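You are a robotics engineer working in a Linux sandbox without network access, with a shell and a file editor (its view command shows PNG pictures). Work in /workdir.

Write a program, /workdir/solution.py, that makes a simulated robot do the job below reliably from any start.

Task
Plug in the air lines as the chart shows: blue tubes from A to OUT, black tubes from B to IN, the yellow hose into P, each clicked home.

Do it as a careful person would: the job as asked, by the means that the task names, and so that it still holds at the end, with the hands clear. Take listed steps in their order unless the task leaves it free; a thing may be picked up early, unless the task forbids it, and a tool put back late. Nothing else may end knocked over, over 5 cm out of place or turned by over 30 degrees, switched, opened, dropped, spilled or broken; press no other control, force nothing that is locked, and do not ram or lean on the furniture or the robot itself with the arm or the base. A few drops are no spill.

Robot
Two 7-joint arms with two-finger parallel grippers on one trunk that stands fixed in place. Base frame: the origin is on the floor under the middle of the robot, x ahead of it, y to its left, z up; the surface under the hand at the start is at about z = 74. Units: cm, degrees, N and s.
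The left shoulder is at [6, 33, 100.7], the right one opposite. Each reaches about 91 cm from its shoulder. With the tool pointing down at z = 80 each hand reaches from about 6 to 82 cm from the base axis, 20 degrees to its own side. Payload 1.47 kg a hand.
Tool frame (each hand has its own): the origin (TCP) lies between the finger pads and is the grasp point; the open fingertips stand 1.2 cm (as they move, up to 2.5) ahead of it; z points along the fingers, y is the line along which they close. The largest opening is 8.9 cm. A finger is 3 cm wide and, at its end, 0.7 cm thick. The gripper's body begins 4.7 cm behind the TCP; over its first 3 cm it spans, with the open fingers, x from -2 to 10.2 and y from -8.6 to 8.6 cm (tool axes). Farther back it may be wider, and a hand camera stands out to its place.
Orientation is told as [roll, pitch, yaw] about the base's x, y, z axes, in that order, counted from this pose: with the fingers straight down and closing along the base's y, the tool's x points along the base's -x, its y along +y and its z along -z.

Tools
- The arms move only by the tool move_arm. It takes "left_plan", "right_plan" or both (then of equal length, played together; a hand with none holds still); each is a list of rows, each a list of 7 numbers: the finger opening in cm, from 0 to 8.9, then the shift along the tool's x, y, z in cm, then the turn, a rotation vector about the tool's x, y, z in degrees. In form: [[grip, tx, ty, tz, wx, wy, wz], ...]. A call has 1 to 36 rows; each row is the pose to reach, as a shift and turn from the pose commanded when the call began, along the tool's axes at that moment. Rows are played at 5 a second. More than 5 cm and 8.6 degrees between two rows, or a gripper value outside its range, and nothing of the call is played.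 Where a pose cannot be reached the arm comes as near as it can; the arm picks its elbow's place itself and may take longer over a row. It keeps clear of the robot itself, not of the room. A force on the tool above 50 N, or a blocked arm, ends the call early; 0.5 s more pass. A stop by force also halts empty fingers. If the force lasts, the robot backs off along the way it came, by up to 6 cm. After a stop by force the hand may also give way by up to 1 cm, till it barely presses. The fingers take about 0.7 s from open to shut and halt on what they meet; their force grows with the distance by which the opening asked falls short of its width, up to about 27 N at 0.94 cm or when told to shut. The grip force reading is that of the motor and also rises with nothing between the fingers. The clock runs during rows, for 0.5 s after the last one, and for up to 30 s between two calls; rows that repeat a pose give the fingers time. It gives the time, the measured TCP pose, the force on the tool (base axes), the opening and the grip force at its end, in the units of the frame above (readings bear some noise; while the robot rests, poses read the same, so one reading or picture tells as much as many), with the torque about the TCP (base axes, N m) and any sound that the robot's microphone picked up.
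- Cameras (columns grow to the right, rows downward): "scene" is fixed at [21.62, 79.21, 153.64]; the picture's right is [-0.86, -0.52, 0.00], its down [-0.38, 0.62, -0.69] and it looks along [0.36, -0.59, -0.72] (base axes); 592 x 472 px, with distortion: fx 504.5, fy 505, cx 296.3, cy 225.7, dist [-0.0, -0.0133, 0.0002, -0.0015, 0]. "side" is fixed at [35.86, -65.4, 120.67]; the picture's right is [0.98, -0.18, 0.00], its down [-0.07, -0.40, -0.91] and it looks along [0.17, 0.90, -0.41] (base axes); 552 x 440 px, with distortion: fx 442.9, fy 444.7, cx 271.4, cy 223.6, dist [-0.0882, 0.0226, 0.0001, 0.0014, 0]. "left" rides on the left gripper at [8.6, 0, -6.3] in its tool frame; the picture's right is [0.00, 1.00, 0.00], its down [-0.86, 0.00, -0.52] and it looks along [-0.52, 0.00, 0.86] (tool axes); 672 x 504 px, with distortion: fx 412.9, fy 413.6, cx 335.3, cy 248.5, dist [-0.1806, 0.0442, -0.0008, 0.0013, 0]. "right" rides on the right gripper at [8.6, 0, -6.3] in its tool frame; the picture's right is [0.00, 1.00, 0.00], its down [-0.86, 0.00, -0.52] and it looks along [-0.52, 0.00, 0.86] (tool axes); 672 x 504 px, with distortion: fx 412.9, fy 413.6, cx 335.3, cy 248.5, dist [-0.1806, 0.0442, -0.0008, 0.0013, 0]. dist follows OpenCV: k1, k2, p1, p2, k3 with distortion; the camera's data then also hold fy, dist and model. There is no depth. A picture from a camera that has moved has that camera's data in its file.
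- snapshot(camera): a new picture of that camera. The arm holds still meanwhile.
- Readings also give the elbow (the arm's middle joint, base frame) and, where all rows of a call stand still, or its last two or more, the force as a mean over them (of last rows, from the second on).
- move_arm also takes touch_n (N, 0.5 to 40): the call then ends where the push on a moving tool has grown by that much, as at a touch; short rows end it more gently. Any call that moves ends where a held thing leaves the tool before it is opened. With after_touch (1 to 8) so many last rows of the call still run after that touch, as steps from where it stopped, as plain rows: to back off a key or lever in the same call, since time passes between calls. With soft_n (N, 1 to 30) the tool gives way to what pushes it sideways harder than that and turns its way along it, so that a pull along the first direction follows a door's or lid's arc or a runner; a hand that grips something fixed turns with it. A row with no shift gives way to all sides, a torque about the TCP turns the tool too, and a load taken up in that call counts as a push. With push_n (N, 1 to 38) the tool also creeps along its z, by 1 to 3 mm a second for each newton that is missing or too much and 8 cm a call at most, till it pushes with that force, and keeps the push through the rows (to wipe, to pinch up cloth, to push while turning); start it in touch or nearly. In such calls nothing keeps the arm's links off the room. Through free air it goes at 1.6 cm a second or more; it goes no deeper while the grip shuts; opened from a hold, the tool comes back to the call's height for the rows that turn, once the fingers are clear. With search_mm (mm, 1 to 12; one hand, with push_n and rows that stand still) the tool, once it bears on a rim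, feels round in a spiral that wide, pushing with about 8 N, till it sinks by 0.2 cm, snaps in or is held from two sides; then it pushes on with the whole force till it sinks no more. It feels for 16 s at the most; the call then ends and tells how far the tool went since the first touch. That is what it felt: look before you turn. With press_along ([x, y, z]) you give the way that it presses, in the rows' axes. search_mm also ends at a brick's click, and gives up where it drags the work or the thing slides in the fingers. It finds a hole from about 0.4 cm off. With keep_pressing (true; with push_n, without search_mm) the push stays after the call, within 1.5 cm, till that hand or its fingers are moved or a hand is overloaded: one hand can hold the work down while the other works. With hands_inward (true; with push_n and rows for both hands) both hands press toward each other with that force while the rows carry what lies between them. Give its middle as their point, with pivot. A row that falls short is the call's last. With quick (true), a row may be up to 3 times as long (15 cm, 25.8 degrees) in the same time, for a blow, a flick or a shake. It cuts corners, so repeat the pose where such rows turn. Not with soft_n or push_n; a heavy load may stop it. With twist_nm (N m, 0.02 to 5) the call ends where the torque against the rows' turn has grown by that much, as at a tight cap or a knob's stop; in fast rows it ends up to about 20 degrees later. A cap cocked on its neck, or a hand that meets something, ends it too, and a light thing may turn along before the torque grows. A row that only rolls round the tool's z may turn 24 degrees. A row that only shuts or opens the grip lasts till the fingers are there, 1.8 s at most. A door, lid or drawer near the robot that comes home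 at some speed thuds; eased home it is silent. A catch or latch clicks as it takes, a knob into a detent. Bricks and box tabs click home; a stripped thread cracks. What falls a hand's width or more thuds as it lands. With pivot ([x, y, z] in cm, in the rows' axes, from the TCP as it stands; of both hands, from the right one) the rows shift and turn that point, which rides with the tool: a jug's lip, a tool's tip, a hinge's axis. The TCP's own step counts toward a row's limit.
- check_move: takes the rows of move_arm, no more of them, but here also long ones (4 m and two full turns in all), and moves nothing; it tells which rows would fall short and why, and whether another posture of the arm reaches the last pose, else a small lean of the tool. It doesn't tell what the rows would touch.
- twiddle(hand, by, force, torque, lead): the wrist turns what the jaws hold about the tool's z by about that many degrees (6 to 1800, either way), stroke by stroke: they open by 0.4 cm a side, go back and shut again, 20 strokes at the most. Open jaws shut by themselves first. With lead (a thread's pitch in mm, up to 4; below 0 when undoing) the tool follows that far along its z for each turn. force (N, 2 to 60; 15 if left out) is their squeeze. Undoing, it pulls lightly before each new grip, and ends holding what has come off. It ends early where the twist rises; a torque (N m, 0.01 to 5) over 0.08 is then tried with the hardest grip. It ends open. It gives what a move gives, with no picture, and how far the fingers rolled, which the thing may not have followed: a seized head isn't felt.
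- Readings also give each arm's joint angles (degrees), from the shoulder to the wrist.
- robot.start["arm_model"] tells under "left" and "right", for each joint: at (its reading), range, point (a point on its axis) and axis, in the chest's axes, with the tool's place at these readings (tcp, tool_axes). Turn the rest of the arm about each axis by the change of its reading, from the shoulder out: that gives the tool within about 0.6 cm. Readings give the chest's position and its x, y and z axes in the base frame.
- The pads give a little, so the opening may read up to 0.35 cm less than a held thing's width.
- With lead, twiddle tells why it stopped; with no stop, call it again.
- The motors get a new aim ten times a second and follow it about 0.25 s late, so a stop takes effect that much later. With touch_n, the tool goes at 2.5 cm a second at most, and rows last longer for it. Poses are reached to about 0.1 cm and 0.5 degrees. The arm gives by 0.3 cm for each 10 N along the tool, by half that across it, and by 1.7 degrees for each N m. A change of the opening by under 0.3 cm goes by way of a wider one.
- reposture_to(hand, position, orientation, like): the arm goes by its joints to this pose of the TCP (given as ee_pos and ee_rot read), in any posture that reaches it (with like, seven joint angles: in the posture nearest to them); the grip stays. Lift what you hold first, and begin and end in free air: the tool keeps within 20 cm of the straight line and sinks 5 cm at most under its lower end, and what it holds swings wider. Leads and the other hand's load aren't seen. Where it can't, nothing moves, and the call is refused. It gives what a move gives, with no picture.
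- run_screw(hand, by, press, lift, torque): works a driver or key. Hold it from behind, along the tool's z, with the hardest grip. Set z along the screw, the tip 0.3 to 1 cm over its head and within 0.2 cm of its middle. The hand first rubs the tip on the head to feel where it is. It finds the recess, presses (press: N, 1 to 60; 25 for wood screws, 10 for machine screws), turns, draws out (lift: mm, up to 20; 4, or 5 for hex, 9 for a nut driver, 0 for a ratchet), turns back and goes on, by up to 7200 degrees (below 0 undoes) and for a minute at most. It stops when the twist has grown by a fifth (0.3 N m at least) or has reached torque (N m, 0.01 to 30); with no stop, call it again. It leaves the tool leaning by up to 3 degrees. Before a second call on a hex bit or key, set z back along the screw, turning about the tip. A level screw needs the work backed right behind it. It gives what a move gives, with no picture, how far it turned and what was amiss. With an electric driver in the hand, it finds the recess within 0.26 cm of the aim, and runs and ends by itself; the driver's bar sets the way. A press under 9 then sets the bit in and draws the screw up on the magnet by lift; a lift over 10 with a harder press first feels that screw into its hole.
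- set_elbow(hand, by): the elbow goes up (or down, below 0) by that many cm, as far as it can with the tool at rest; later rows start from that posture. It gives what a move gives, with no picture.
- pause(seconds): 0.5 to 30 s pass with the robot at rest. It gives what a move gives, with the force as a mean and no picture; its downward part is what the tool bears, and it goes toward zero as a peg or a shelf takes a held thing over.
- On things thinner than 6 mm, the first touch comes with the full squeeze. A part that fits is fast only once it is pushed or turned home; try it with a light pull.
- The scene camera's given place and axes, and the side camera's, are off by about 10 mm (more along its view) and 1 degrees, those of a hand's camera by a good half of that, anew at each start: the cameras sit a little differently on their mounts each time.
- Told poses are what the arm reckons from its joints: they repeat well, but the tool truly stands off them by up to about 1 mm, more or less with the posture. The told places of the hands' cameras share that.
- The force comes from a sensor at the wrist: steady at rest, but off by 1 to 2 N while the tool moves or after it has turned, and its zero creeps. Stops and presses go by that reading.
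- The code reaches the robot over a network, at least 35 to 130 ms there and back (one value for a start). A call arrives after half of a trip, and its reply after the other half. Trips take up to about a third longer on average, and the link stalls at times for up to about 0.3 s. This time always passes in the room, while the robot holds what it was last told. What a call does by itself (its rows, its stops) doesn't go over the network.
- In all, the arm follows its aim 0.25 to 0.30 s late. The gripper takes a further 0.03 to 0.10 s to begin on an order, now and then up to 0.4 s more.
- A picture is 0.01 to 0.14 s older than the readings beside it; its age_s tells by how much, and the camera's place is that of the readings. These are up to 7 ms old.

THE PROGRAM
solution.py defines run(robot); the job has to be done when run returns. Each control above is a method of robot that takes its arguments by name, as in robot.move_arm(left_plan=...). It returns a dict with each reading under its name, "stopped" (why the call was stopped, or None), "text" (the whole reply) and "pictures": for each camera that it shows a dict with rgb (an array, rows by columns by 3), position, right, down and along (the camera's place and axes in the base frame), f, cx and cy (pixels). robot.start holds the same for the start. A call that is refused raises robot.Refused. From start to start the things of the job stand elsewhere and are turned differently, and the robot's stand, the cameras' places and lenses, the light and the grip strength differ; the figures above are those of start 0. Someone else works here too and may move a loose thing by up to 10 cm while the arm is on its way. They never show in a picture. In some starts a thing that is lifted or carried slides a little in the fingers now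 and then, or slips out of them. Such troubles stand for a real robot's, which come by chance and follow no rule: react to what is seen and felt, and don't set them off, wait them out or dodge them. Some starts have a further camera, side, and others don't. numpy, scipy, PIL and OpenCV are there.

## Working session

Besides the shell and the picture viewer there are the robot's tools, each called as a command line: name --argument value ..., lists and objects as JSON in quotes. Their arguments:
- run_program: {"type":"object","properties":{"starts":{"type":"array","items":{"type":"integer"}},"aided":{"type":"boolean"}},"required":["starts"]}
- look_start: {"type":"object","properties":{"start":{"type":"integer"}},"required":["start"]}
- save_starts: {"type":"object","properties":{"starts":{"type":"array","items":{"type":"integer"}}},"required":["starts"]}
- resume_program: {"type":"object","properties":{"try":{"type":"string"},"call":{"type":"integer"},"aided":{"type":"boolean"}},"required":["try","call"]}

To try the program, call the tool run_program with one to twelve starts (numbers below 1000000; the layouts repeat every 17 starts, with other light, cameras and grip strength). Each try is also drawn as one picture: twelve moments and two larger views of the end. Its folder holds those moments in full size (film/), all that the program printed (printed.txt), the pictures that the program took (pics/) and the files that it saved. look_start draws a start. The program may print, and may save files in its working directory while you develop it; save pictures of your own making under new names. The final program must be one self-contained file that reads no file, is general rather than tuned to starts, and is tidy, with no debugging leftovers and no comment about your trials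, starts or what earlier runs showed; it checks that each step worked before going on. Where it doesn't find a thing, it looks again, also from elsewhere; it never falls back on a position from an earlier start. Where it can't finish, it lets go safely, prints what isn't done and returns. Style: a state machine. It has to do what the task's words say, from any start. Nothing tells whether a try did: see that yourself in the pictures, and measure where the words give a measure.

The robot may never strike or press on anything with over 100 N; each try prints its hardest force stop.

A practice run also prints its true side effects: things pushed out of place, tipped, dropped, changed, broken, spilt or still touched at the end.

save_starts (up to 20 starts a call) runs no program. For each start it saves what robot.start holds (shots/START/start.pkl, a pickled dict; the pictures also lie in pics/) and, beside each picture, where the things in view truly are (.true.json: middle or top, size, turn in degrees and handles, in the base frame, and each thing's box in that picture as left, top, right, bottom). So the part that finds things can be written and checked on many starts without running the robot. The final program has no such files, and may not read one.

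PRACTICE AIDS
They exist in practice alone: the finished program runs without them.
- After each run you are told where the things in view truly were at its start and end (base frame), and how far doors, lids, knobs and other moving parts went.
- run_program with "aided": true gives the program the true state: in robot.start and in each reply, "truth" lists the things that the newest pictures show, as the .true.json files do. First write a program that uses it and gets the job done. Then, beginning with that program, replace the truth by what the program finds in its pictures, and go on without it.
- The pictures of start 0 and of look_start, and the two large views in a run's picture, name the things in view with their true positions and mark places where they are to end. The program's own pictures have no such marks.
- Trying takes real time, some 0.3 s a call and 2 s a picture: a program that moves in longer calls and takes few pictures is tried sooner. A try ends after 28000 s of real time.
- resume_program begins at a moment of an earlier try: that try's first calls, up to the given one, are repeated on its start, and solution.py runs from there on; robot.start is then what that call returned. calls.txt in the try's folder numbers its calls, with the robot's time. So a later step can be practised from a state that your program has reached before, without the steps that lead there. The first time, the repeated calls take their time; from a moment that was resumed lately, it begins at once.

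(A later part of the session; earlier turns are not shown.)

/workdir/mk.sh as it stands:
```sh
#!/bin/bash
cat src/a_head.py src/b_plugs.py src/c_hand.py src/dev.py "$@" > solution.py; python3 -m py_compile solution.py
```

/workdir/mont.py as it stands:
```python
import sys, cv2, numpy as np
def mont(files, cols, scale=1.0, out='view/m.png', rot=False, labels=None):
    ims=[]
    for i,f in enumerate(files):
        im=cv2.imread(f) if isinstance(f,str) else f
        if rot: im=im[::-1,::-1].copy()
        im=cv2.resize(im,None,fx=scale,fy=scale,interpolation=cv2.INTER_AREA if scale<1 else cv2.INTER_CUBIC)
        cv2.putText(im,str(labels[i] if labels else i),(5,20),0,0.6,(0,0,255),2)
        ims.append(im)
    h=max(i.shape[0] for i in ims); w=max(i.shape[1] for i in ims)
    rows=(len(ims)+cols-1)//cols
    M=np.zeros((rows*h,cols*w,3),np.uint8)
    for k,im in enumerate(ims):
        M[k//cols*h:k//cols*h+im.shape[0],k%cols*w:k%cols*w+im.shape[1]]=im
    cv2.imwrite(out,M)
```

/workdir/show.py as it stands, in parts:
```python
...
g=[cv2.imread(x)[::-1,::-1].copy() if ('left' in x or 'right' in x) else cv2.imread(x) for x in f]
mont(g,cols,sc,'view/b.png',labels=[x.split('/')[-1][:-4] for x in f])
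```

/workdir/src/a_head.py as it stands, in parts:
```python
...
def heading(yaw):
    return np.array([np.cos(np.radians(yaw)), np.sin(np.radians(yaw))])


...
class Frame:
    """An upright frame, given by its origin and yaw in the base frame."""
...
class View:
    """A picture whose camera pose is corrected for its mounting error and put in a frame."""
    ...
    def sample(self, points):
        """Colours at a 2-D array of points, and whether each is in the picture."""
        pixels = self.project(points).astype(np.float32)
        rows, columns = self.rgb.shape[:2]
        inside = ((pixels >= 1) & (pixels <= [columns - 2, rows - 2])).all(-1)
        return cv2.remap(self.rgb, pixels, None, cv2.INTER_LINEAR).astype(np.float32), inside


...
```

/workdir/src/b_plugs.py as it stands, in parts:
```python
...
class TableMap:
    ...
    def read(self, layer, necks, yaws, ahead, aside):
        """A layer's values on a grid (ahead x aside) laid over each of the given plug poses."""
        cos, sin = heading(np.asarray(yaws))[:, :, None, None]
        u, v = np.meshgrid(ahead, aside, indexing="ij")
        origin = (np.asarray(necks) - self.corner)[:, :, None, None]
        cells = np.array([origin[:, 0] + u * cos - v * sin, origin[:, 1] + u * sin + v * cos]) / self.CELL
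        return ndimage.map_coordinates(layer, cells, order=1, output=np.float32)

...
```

```bash
cd /workdir; cat runs/010_start10/dev.txt | cut -c1-500 | grep -v snap
```

```text
  #1 t=5.8 real=3 l n=25 [33.6, 57.34, 107.67] [0.0, -0.1, -165.9] F [0.8, 1.8, -3.2] w 8.88 0.2 q [-18, -23, -19, 120, -7, 82, -20]  
  #2 t=10.2 real=7 l n=19 [30.01, 61.98, 104.77] [-0.1, -0.2, 70.2] F [0.3, 0.9, -1.7] w 8.88 0.1 q [3, -30, -43, 123, -20, 80, -142]  
[ -3.4 -18.   23.    0.    0.    0. ] True
  #3 t=12.2 real=8 r n=6 [56.68, 6.69, 98.63] [0.0, 0.1, -0.1] F [-0.2, -0.2, -0.2] w 8.88 0.0 q [37, 37, 1, 62, -1, 81, -142]  
[-11.1 -16.6  18.    8.   32.    0. ] True
  #5 t=14.2 real=12 r n=6 [48.28, 8.07, 93.57] [0.1, -32.0, 7.8] F [1.3, -1.0, -0.3] w 8.88 0.0 q [53, 11, -5, 117, -38, 32, -110]  
[ -6.9 -15.2  20.  -35.   20.    0. ] True
  #7 t=16.6 real=15 r n=8 [52.73, 9.96, 95.63] [-0.1, -20.2, -34.9] F [-1.5, -1.0, -0.5] w 8.88 0.1 q [55, 32, -8, 78, -17, 69, -91]  
[ -5.8 -12.   17.8 -10.   15.   18. ] True
  #9 t=18.5 real=18 r n=6 [53.75, 12.45, 93.51] [18.7, -14.4, -14.4] F [-0.4, -0.3, -0.5] w 8.88 0.0 q [42, 23, 3, 100, -5, 33, -120]  
  #11 t=23.9 real=24 r n=22 [29.84, -61.97, 104.78] [-0.2, 0.0, -70.1] F [-2.9, -0.6, 0.0] w 8.88 0.1 q [7, -31, -45, 123, -22, 81, -140]  
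[-3.4 12.  23.   0.   0.   0. ] True
  #12 t=27.6 real=27 l n=12 [56.76, 36.8, 98.64] [-0.3, 0.2, 0.2] F [0.2, 0.1, -0.2] w 8.88 0.1 q [111, -20, -106, 105, -20, 71, -170]  
[-11.1  10.6  18.   -8.   32.    0. ] True
  #14 t=29.6 real=30 l n=6 [48.17, 35.41, 93.54] [0.5, -32.2, -8.3] F [0.2, -0.6, 0.1] w 8.88 0.1 q [44, -35, -55, 155, -52, 22, -158]  
[-6.9  9.2 20.  35.  20.   0. ] True
  #16 t=31.9 real=34 l n=8 [52.82, 33.62, 95.66] [0.1, -19.7, 34.8] F [0.2, 0.6, -0.9] w 8.88 0.1 q [46, -12, -41, 133, -30, 44, -121]  
[ -5.8   6.   17.8  10.   15.  -18. ] True
  #18 t=33.9 real=37 l n=6 [53.87, 31.16, 93.46] [-18.8, -14.3, 14.8] F [0.7, -0.9, 0.1] w 8.88 0.1 q [71, -20, -72, 136, -7, 32, -165]  
  #20 t=38.7 real=45 l n=12 [34.43, 3.03, 110.77] [0.0, -0.3, -0.1] F [0.0, 0.1, 0.1] w 8.88 0.0 q [74, -14, -23, 107, -6, 86, -129]  
[('blue', [48.9, 4.0], -99, 0.83), ('blue', [42.5, 2.2], -93, 0.88), ('black', [36.6, 10.5], -114, 0.72), ('yellow', [52.1, -3.5], 0, 0.74)]
  #22 t=41.9 real=49 l n=9 [34.54, 30.16, 110.73] [0.0, 0.4, -0.1] F [0.3, -0.1, 0.0] w 8.88 0.1 q [62, -48, -33, 124, -24, 98, -145]  
[('blue', [48.9, 4.3], -99, 0.82), ('blue', [55.1, 48.2], 87, 0.81), ('blue', [39.6, 46.4], 93, 0.77), ('blue', [42.5, 2.3], -94, 0.76), ('black', [42.0, 53.7], 98, 0.7), ('black', [58.9, 20.9], -84, 0.86), ('black', [36.6, 10.6], -114, 0.88)]
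  #24 t=46.2 real=55 l n=15 [43.07, 48.59, 106.92] [-0.4, -0.2, 89.9] F [0.4, 1.2, -2.2] w 8.88 0.0 q [39, -26, -50, 115, -20, 83, -95]  
[('blue', [54.8, 48.2], 86, 0.79), ('blue', [39.3, 46.5], 94, 0.35), ('black', [54.6, 65.1], 94, 0.66), ('black', [41.7, 54.0], 99, 0.63)]
  #26 t=48.9 real=60 l n=7 [43.15, 66.61, 106.79] [0.1, -0.1, 89.7] F [0.6, 1.2, -2.2] w 8.88 0.0 q [68, -18, -98, 95, -18, 83, -119]  
[('black', [54.6, 65.2], 96, 0.78)]
  #28 t=52.8 real=65 l n=13 [44.94, 24.99, 92.01] [0.1, 0.0, 89.8] F [0.9, 1.7, -2.0] w 2.55 0.1 q [48, -13, -35, 136, -9, 55, -72]  
  #29 t=57.0 real=69 r n=17 [40.01, -6.94, 95.79] [0.1, 0.1, -0.2] F [0.3, 0.0, -0.1] w 8.88 0.0 q [45, -7, -7, 126, -1, 61, -142]  
  #30 t=58.1 real=70 l n=2 [44.98, 20.03, 91.71] [0.0, 0.0, 89.8] F [0.8, 1.5, -2.4] w 2.55 0.0 q [51, -9, -32, 134, -6, 54, -67]  
  #31 t=61.1 real=73 r n=11 [42.26, -1.03, 94.41] [-0.1, -44.8, 59.9] F [4.0, -0.3, -0.3] w 8.88 0.1 q [103, -24, -74, 152, -40, -3, -176]  
  #33 t=62.8 real=77 l n=5 [44.97, 20.06, 91.85] [0.0, 0.1, 60.0] F [0.4, 1.2, -1.6] w 2.55 0.0 q [53, -9, -33, 134, -6, 54, -97]  
  #35 t=64.5 real=80 l n=3 [44.98, 20.06, 91.85] [0.0, 0.1, 60.1] F [0.31, 1.0, -1.66] w 0.0 22.8 q [53, -9, -33, 134, -6, 54, -97]  
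  #37 t=66.2 real=83 l n=3 [44.98, 20.06, 91.85] [0.0, 0.1, 60.1] F [0.31, 1.01, -1.62] w 3.48 0.1 q [53, -9, -33, 134, -6, 54, -97]  
  #39 t=67.8 real=85 l n=3 [44.98, 20.06, 91.85] [0.0, 0.1, 60.1] F [0.39, 1.02, -1.63] w 2.6 0.0 q [53, -9, -33, 134, -6, 54, -97]  
  #40 t=71.0 real=88 l n=13 [44.85, 20.06, 91.81] [0.0, 0.1, 149.8] F [0.8, 1.9, -3.0] w 2.6 0.0 q [47, -9, -28, 134, -5, 54, -8]  
  #42 t=74.0 real=93 r n=11 [34.88, -4.88, 97.73] [0.2, -0.1, -0.1] F [0.5, -0.1, 0.1] w 8.88 0.3 q [87, -17, -39, 129, -12, 65, -126]  
  #43 t=78.0 real=97 r n=17 [29.96, -62.05, 104.72] [0.0, -0.1, -69.9] F [-2.5, -0.7, 0.3] w 8.88 0.0 q [37, -56, -56, 120, -44, 97, -119]  
[-4. 33.  8.  0.  0. 20.]
  #44 t=84.0 real=102 l n=22 [55.74, 55.59, 94.63] [18.9, 0.2, 6.6] F [0.1, 0.9, 0.0] w 2.6 0.1 q [-43, 15, 28, 106, -29, 62, -175]  
  #45 t=86.2 real=104 l n=4 [55.88, 57.62, 83.79] [20.2, -0.3, 0.0] F [0.2, 1.0, -0.1] w 2.6 0.1 q [-63, 31, 48, 111, -55, 53, -164]  
  #46 t=89.2 real=106 l n=11 [53.97, 15.14, 83.86] [-0.2, 0.3, -0.1] F [0.2, -0.4, 0.2] w 2.6 0.0 q [-36, 34, 62, 115, -37, 54, -134]  
  #47 t=95.2 real=111 l n=27 [51.4, 8.94, 94.77] [-0.4, 0.1, 165.9] F [0.2, 2.1, -3.1] w 2.6 0.1 q [-14, 13, 45, 109, -11, 63, 22]  
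  #48 t=99.5 real=115 l n=18 [49.89, 5.0, 83.87] [0.0, -0.1, -90.4] F [0.6, 1.1, -1.9] w 2.6 0.1 q [1, 22, 33, 115, -16, 47, 134]  
  #49 t=105.9 real=120 l n=25 [53.57, 35.01, 94.73] [11.2, 0.0, 117.9] F [0.4, 1.9, -2.8] w 2.6 0.1 q [-29, 11, 27, 106, 0, 74, -64]  
  #50 t=110.7 real=124 l n=20 [56.07, 57.35, 83.55] [19.6, 0.3, -0.2] F [-0.2, 0.6, 0.1] w 2.6 0.0 q [-63, 32, 49, 110, -55, 55, -164]  
  #51 t=114.3 real=127 l n=15 [29.87, 61.92, 104.73] [-0.2, -0.5, 69.7] F [0.2, 1.1, -1.7] w 2.6 0.0 q [-86, -24, 29, 124, 12, 77, -172]  
```

```bash
cd /workdir; cat > lg.py <<'EOF'
import pickle,glob,numpy as np,cv2,sys
from mont import mont
def load(run):
    f=open(glob.glob(f'runs/{run}*/log.pkl')[0],'rb'); out=[]
    while True:
        try: out.append(pickle.load(f))
        except Exception: return out
def img(e):
    im=e[2]['pictures'][e[1]]['rgb'][...,::-1]
    return (im[::-1,::-1] if e[1] in('left','right') else im).copy()
if __name__=='__main__':
    L=load(sys.argv[1]); sel=[e for e in L if eval(sys.argv[2],{'n':e[0],'c':e[1]})]
    mont([img(e) for e in sel],int(sys.argv[3]),float(sys.argv[4]),'view/a.png',labels=[e[0] for e in sel])
EOF
python3 lg.py 010 "n<20 or n>30" 4 0.7
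```

```text
(no output)
```

View /workdir/view/a.png

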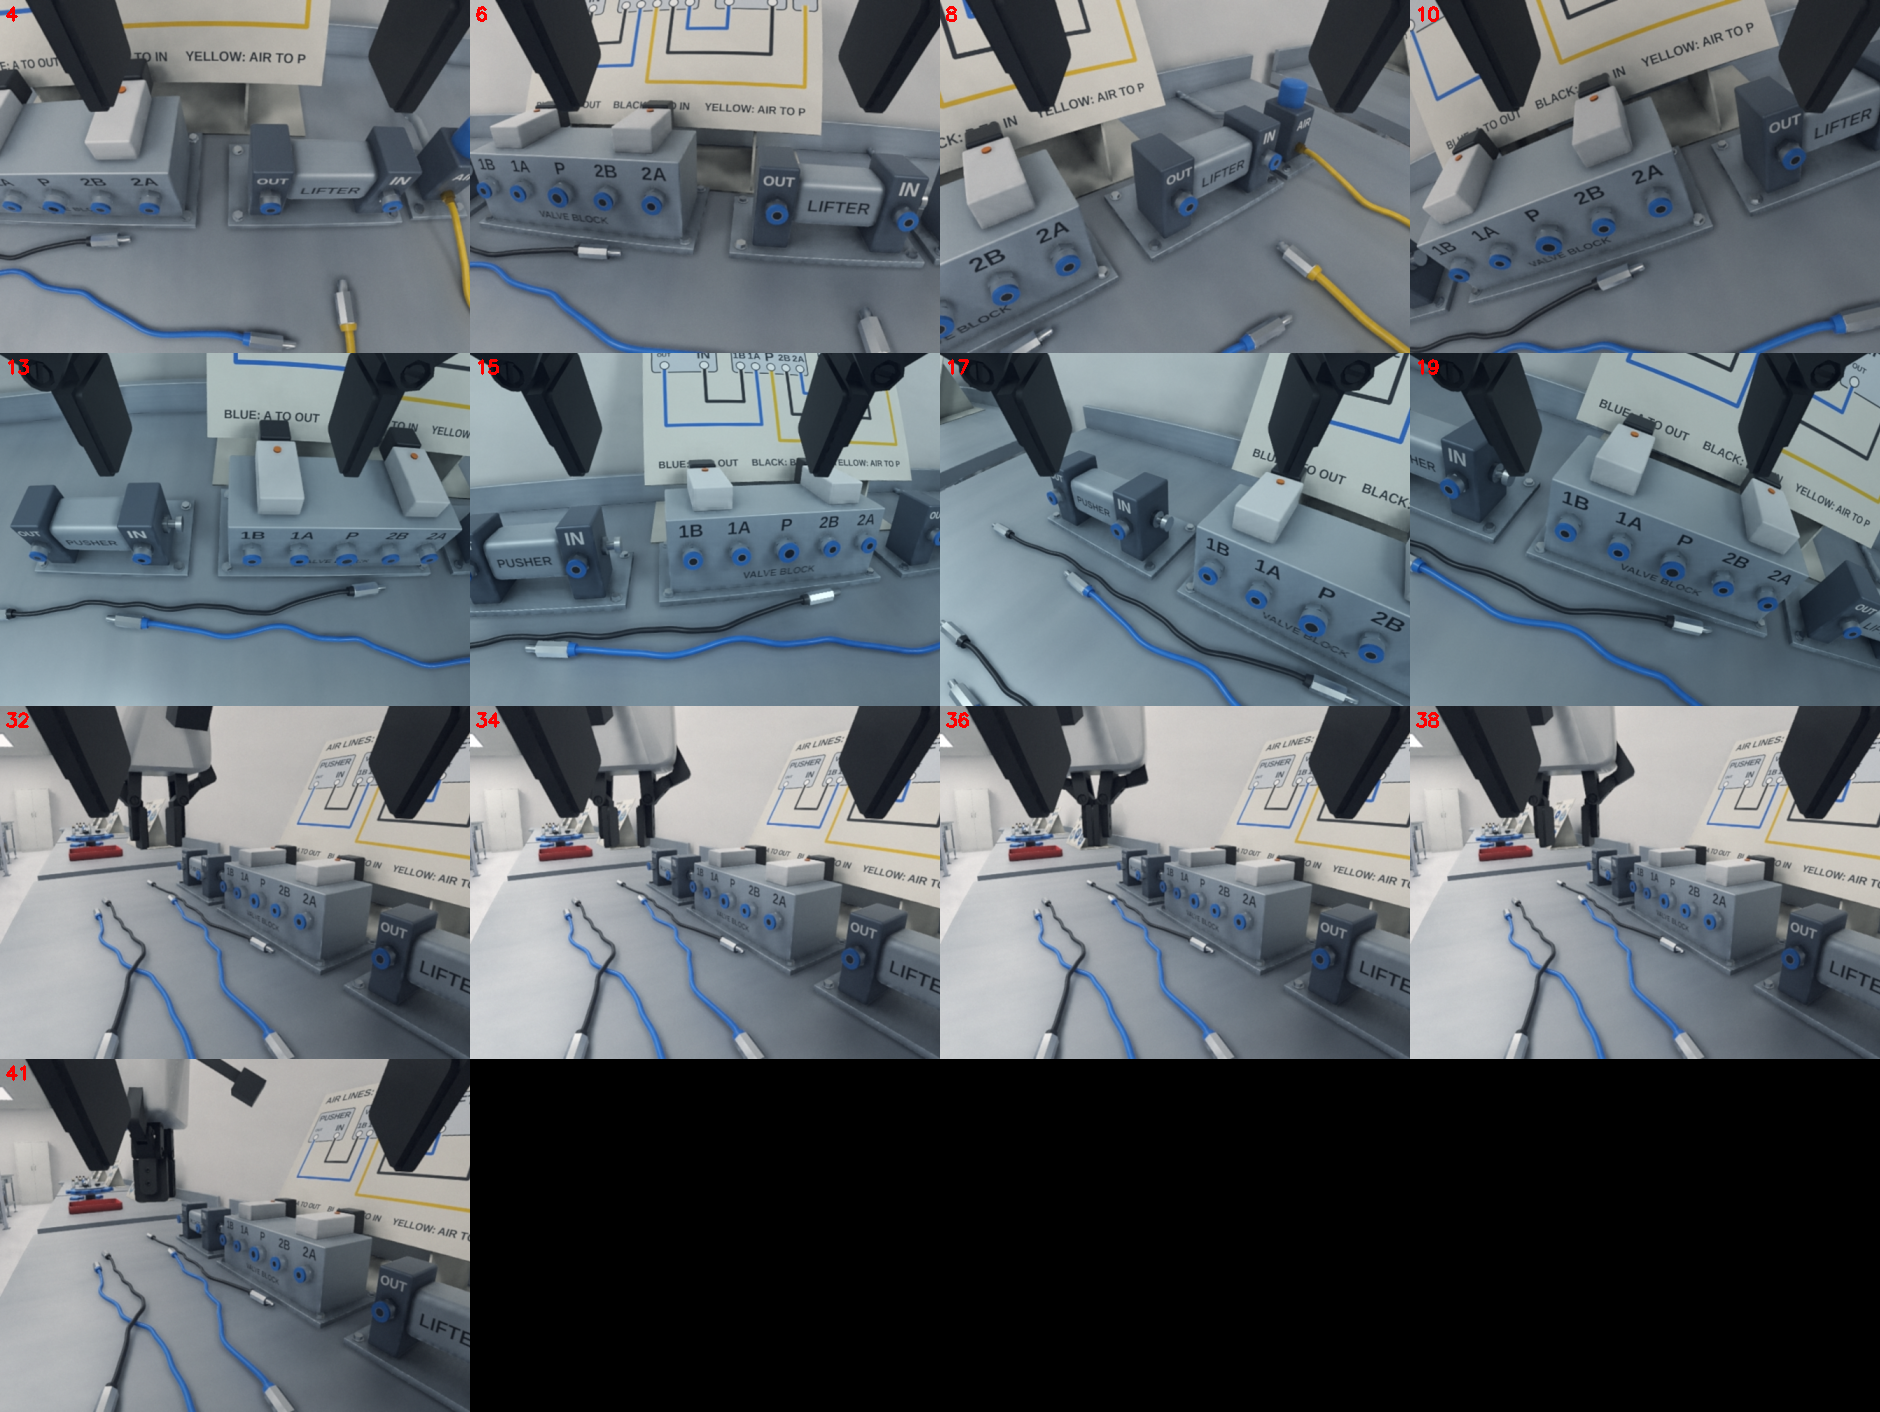

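```bash
cd /workdir; cat > t_hand.py <<'EOF'
exec(open('src/a_head.py').read()); exec(open('src/b_plugs.py').read()); exec(open('src/c_hand.py').read())
from lg import *
L={e[0]:e for e in load('010')}; out=[]
for n,pos,yaw,ax in ((32,[44.98,20.03,91.71],89.8,1),(38,[44.98,20.06,91.85],60.1,1),(41,[44.85,20.06,91.81],149.8,0)):
    e=L[n]; v=View(e[2]['pictures']['right'],e[3]['errors']['right'])
    a,z=np.meshgrid(np.arange(-12,12,.04),np.arange(20,-4,-.04))
    P=np.array(pos)+a[...,None]*np.r_[heading(yaw+90*ax),0]+z[...,None]*[0,0,1]-[0,0,2.5]
    im=(255*(v.sample(P)[0][...,::-1]/255)**.6).astype(np.uint8).copy()
    for k in range(-12,12,2): cv2.line(im,(int((k+12)*25),0),(int((k+12)*25),600),(0,255,0) if k else (0,0,255),1)
    for k in range(0,20,2): cv2.line(im,(0,(20-k)*25),(600,(20-k)*25),(0,255,0) if k else (0,0,255),1); cv2.putText(im,str(k),(0,(20-k)*25),0,.5,(255,0,0))
    out.append(im)
mont(out,3,1,'view/a.png')
# bench: front view on plane x=2.5 and x=3
e=L[15]; out=[]
for n,c in ((15,'left'),(6,'right')):
  for X in (2.5,):
    e=L[n]; v=View(e[2]['pictures'][c],e[3]['errors'][c],Frame((60,25,74)))
    y,z=np.meshgrid(np.arange(45,-48,-.05),np.arange(18,-2,-.05)); im=v.sample(np.stack([y*0+X,y,z],-1))[0][...,::-1].astype(np.uint8).copy()
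    for k in range(-45,46,5): cv2.line(im,((45-k)*20,340),((45-k)*20,400),(0,255,0),1); cv2.putText(im,str(k),((45-k)*20,390),0,.5,(0,0,255))
    for k in range(0,18,2): cv2.line(im,(0,(18-k)*20),(1860,(18-k)*20),(0,255,0),1); cv2.putText(im,str(k),(0,(18-k)*20),0,.5,(0,0,255))
    out.append(im)
for n in (22,24):
    e=L[n]; v=View(e[2]['pictures']['left'],e[3]['errors']['left'],Frame((60,25,74)))
    y,x=np.meshgrid(np.arange(45,-48,-.05),np.arange(14,-6,-.05)); im=v.sample(np.stack([x,y,y*0+.5],-1))[0][...,::-1].astype(np.uint8).copy() if n==22 else View(L[27][2]['pictures']['left'],e[3]['errors']['left'],Frame((60,25,74))).sample(np.stack([x,y,y*0+.5],-1))[0][...,::-1].astype(np.uint8).copy()
    if n==24: im=v.sample(np.stack([x,y,y*0+.5],-1))[0][...,::-1].astype(np.uint8).copy()
    for k in range(-45,46,5): cv2.line(im,((45-k)*20,340),((45-k)*20,400),(0,255,0),1); cv2.putText(im,str(k),((45-k)*20,390),0,.5,(0,0,255))
    for k in range(-4,14,2): cv2.line(im,(0,(14-k)*20),(1860,(14-k)*20),(0,255,0),1); cv2.putText(im,str(k),(0,(14-k)*20),0,.5,(0,0,255))
    out.append(im)
mont(out,1,1,'view/b.png')
EOF
sed -i 's/for n in (22,24):/for n in (23,25):/; s/n==22/n==23/; s/n==24/n==25/' t_hand.py; python3 t_hand.py
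```

```text
Traceback (most recent call last):
  File "/workdir/t_hand.py", line 17, in <module>
    e=L[n]; v=View(e[2]['pictures'][c],e[3]['errors'][c],Frame((60,25,74)))
                                       ~~~~^^^^^^^^^^
KeyError: 'errors'
```

View /workdir/view/a.png

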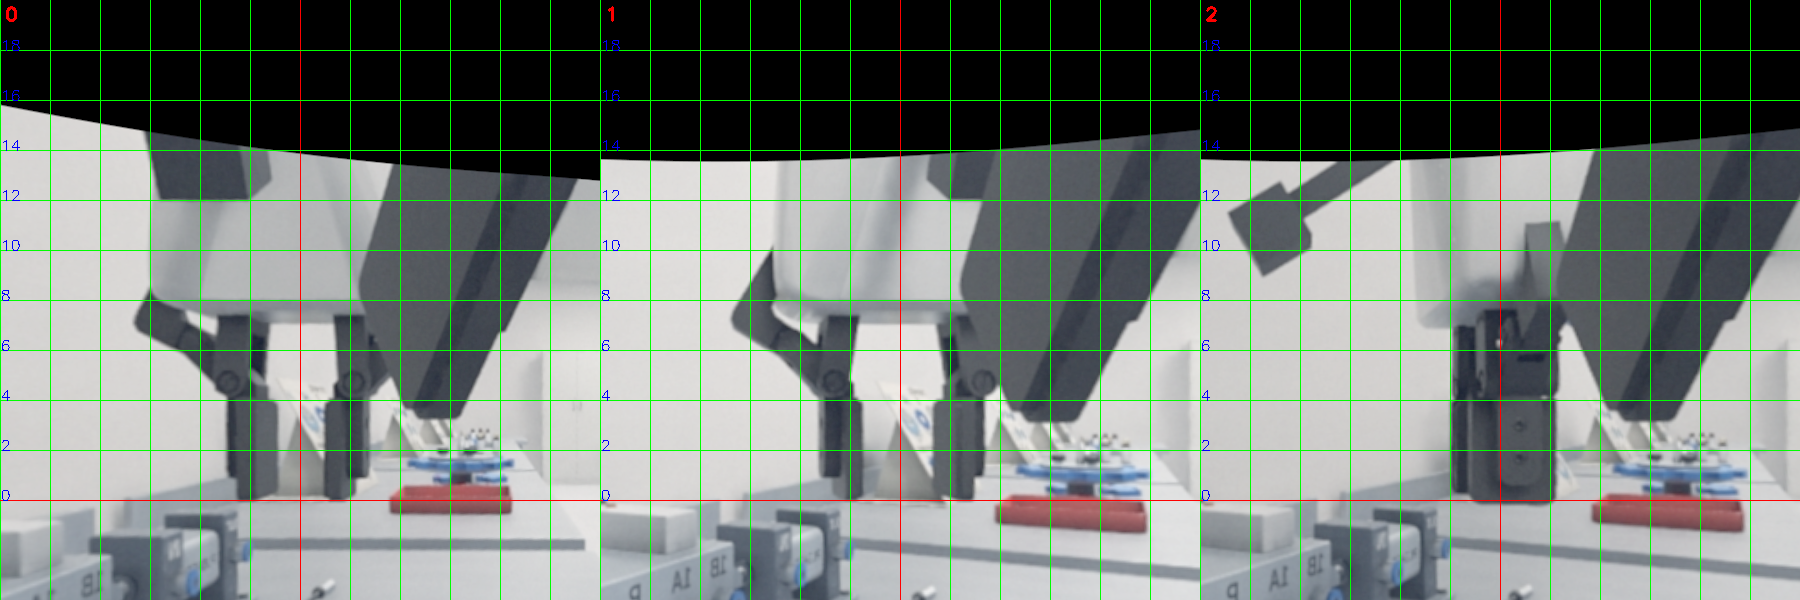

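View /workdir/view/b.png

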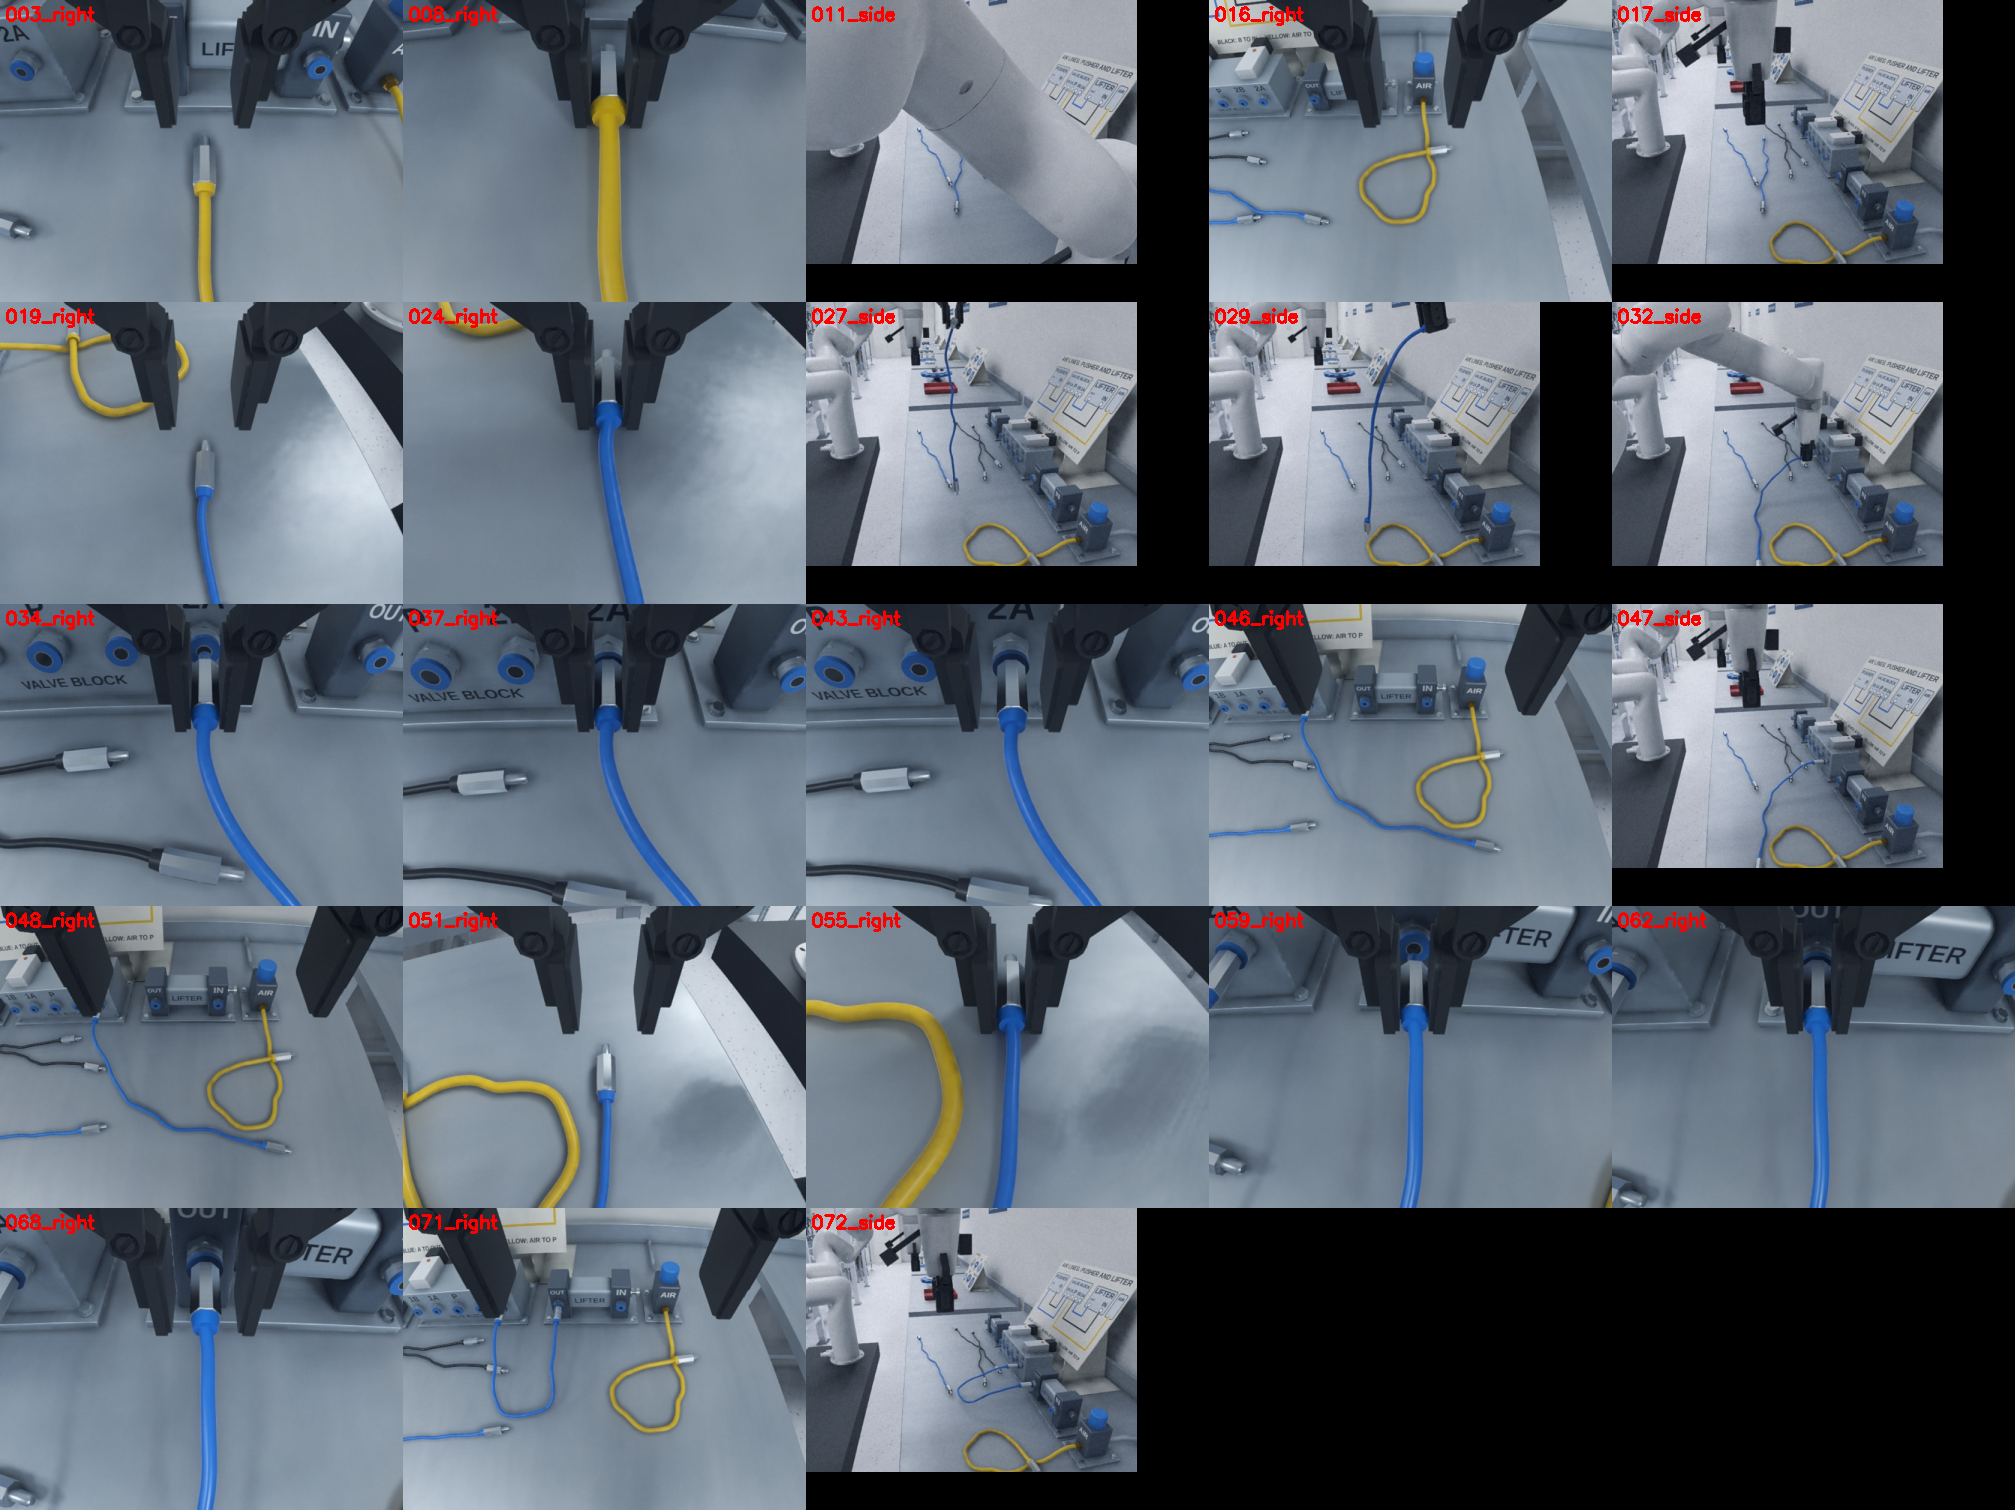

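```bash
cd /workdir; sed -i "s/e\[3\]\['errors'\]/L[41][3]['errors']/g" t_hand.py; python3 t_hand.py
```

```text
(no output)
```

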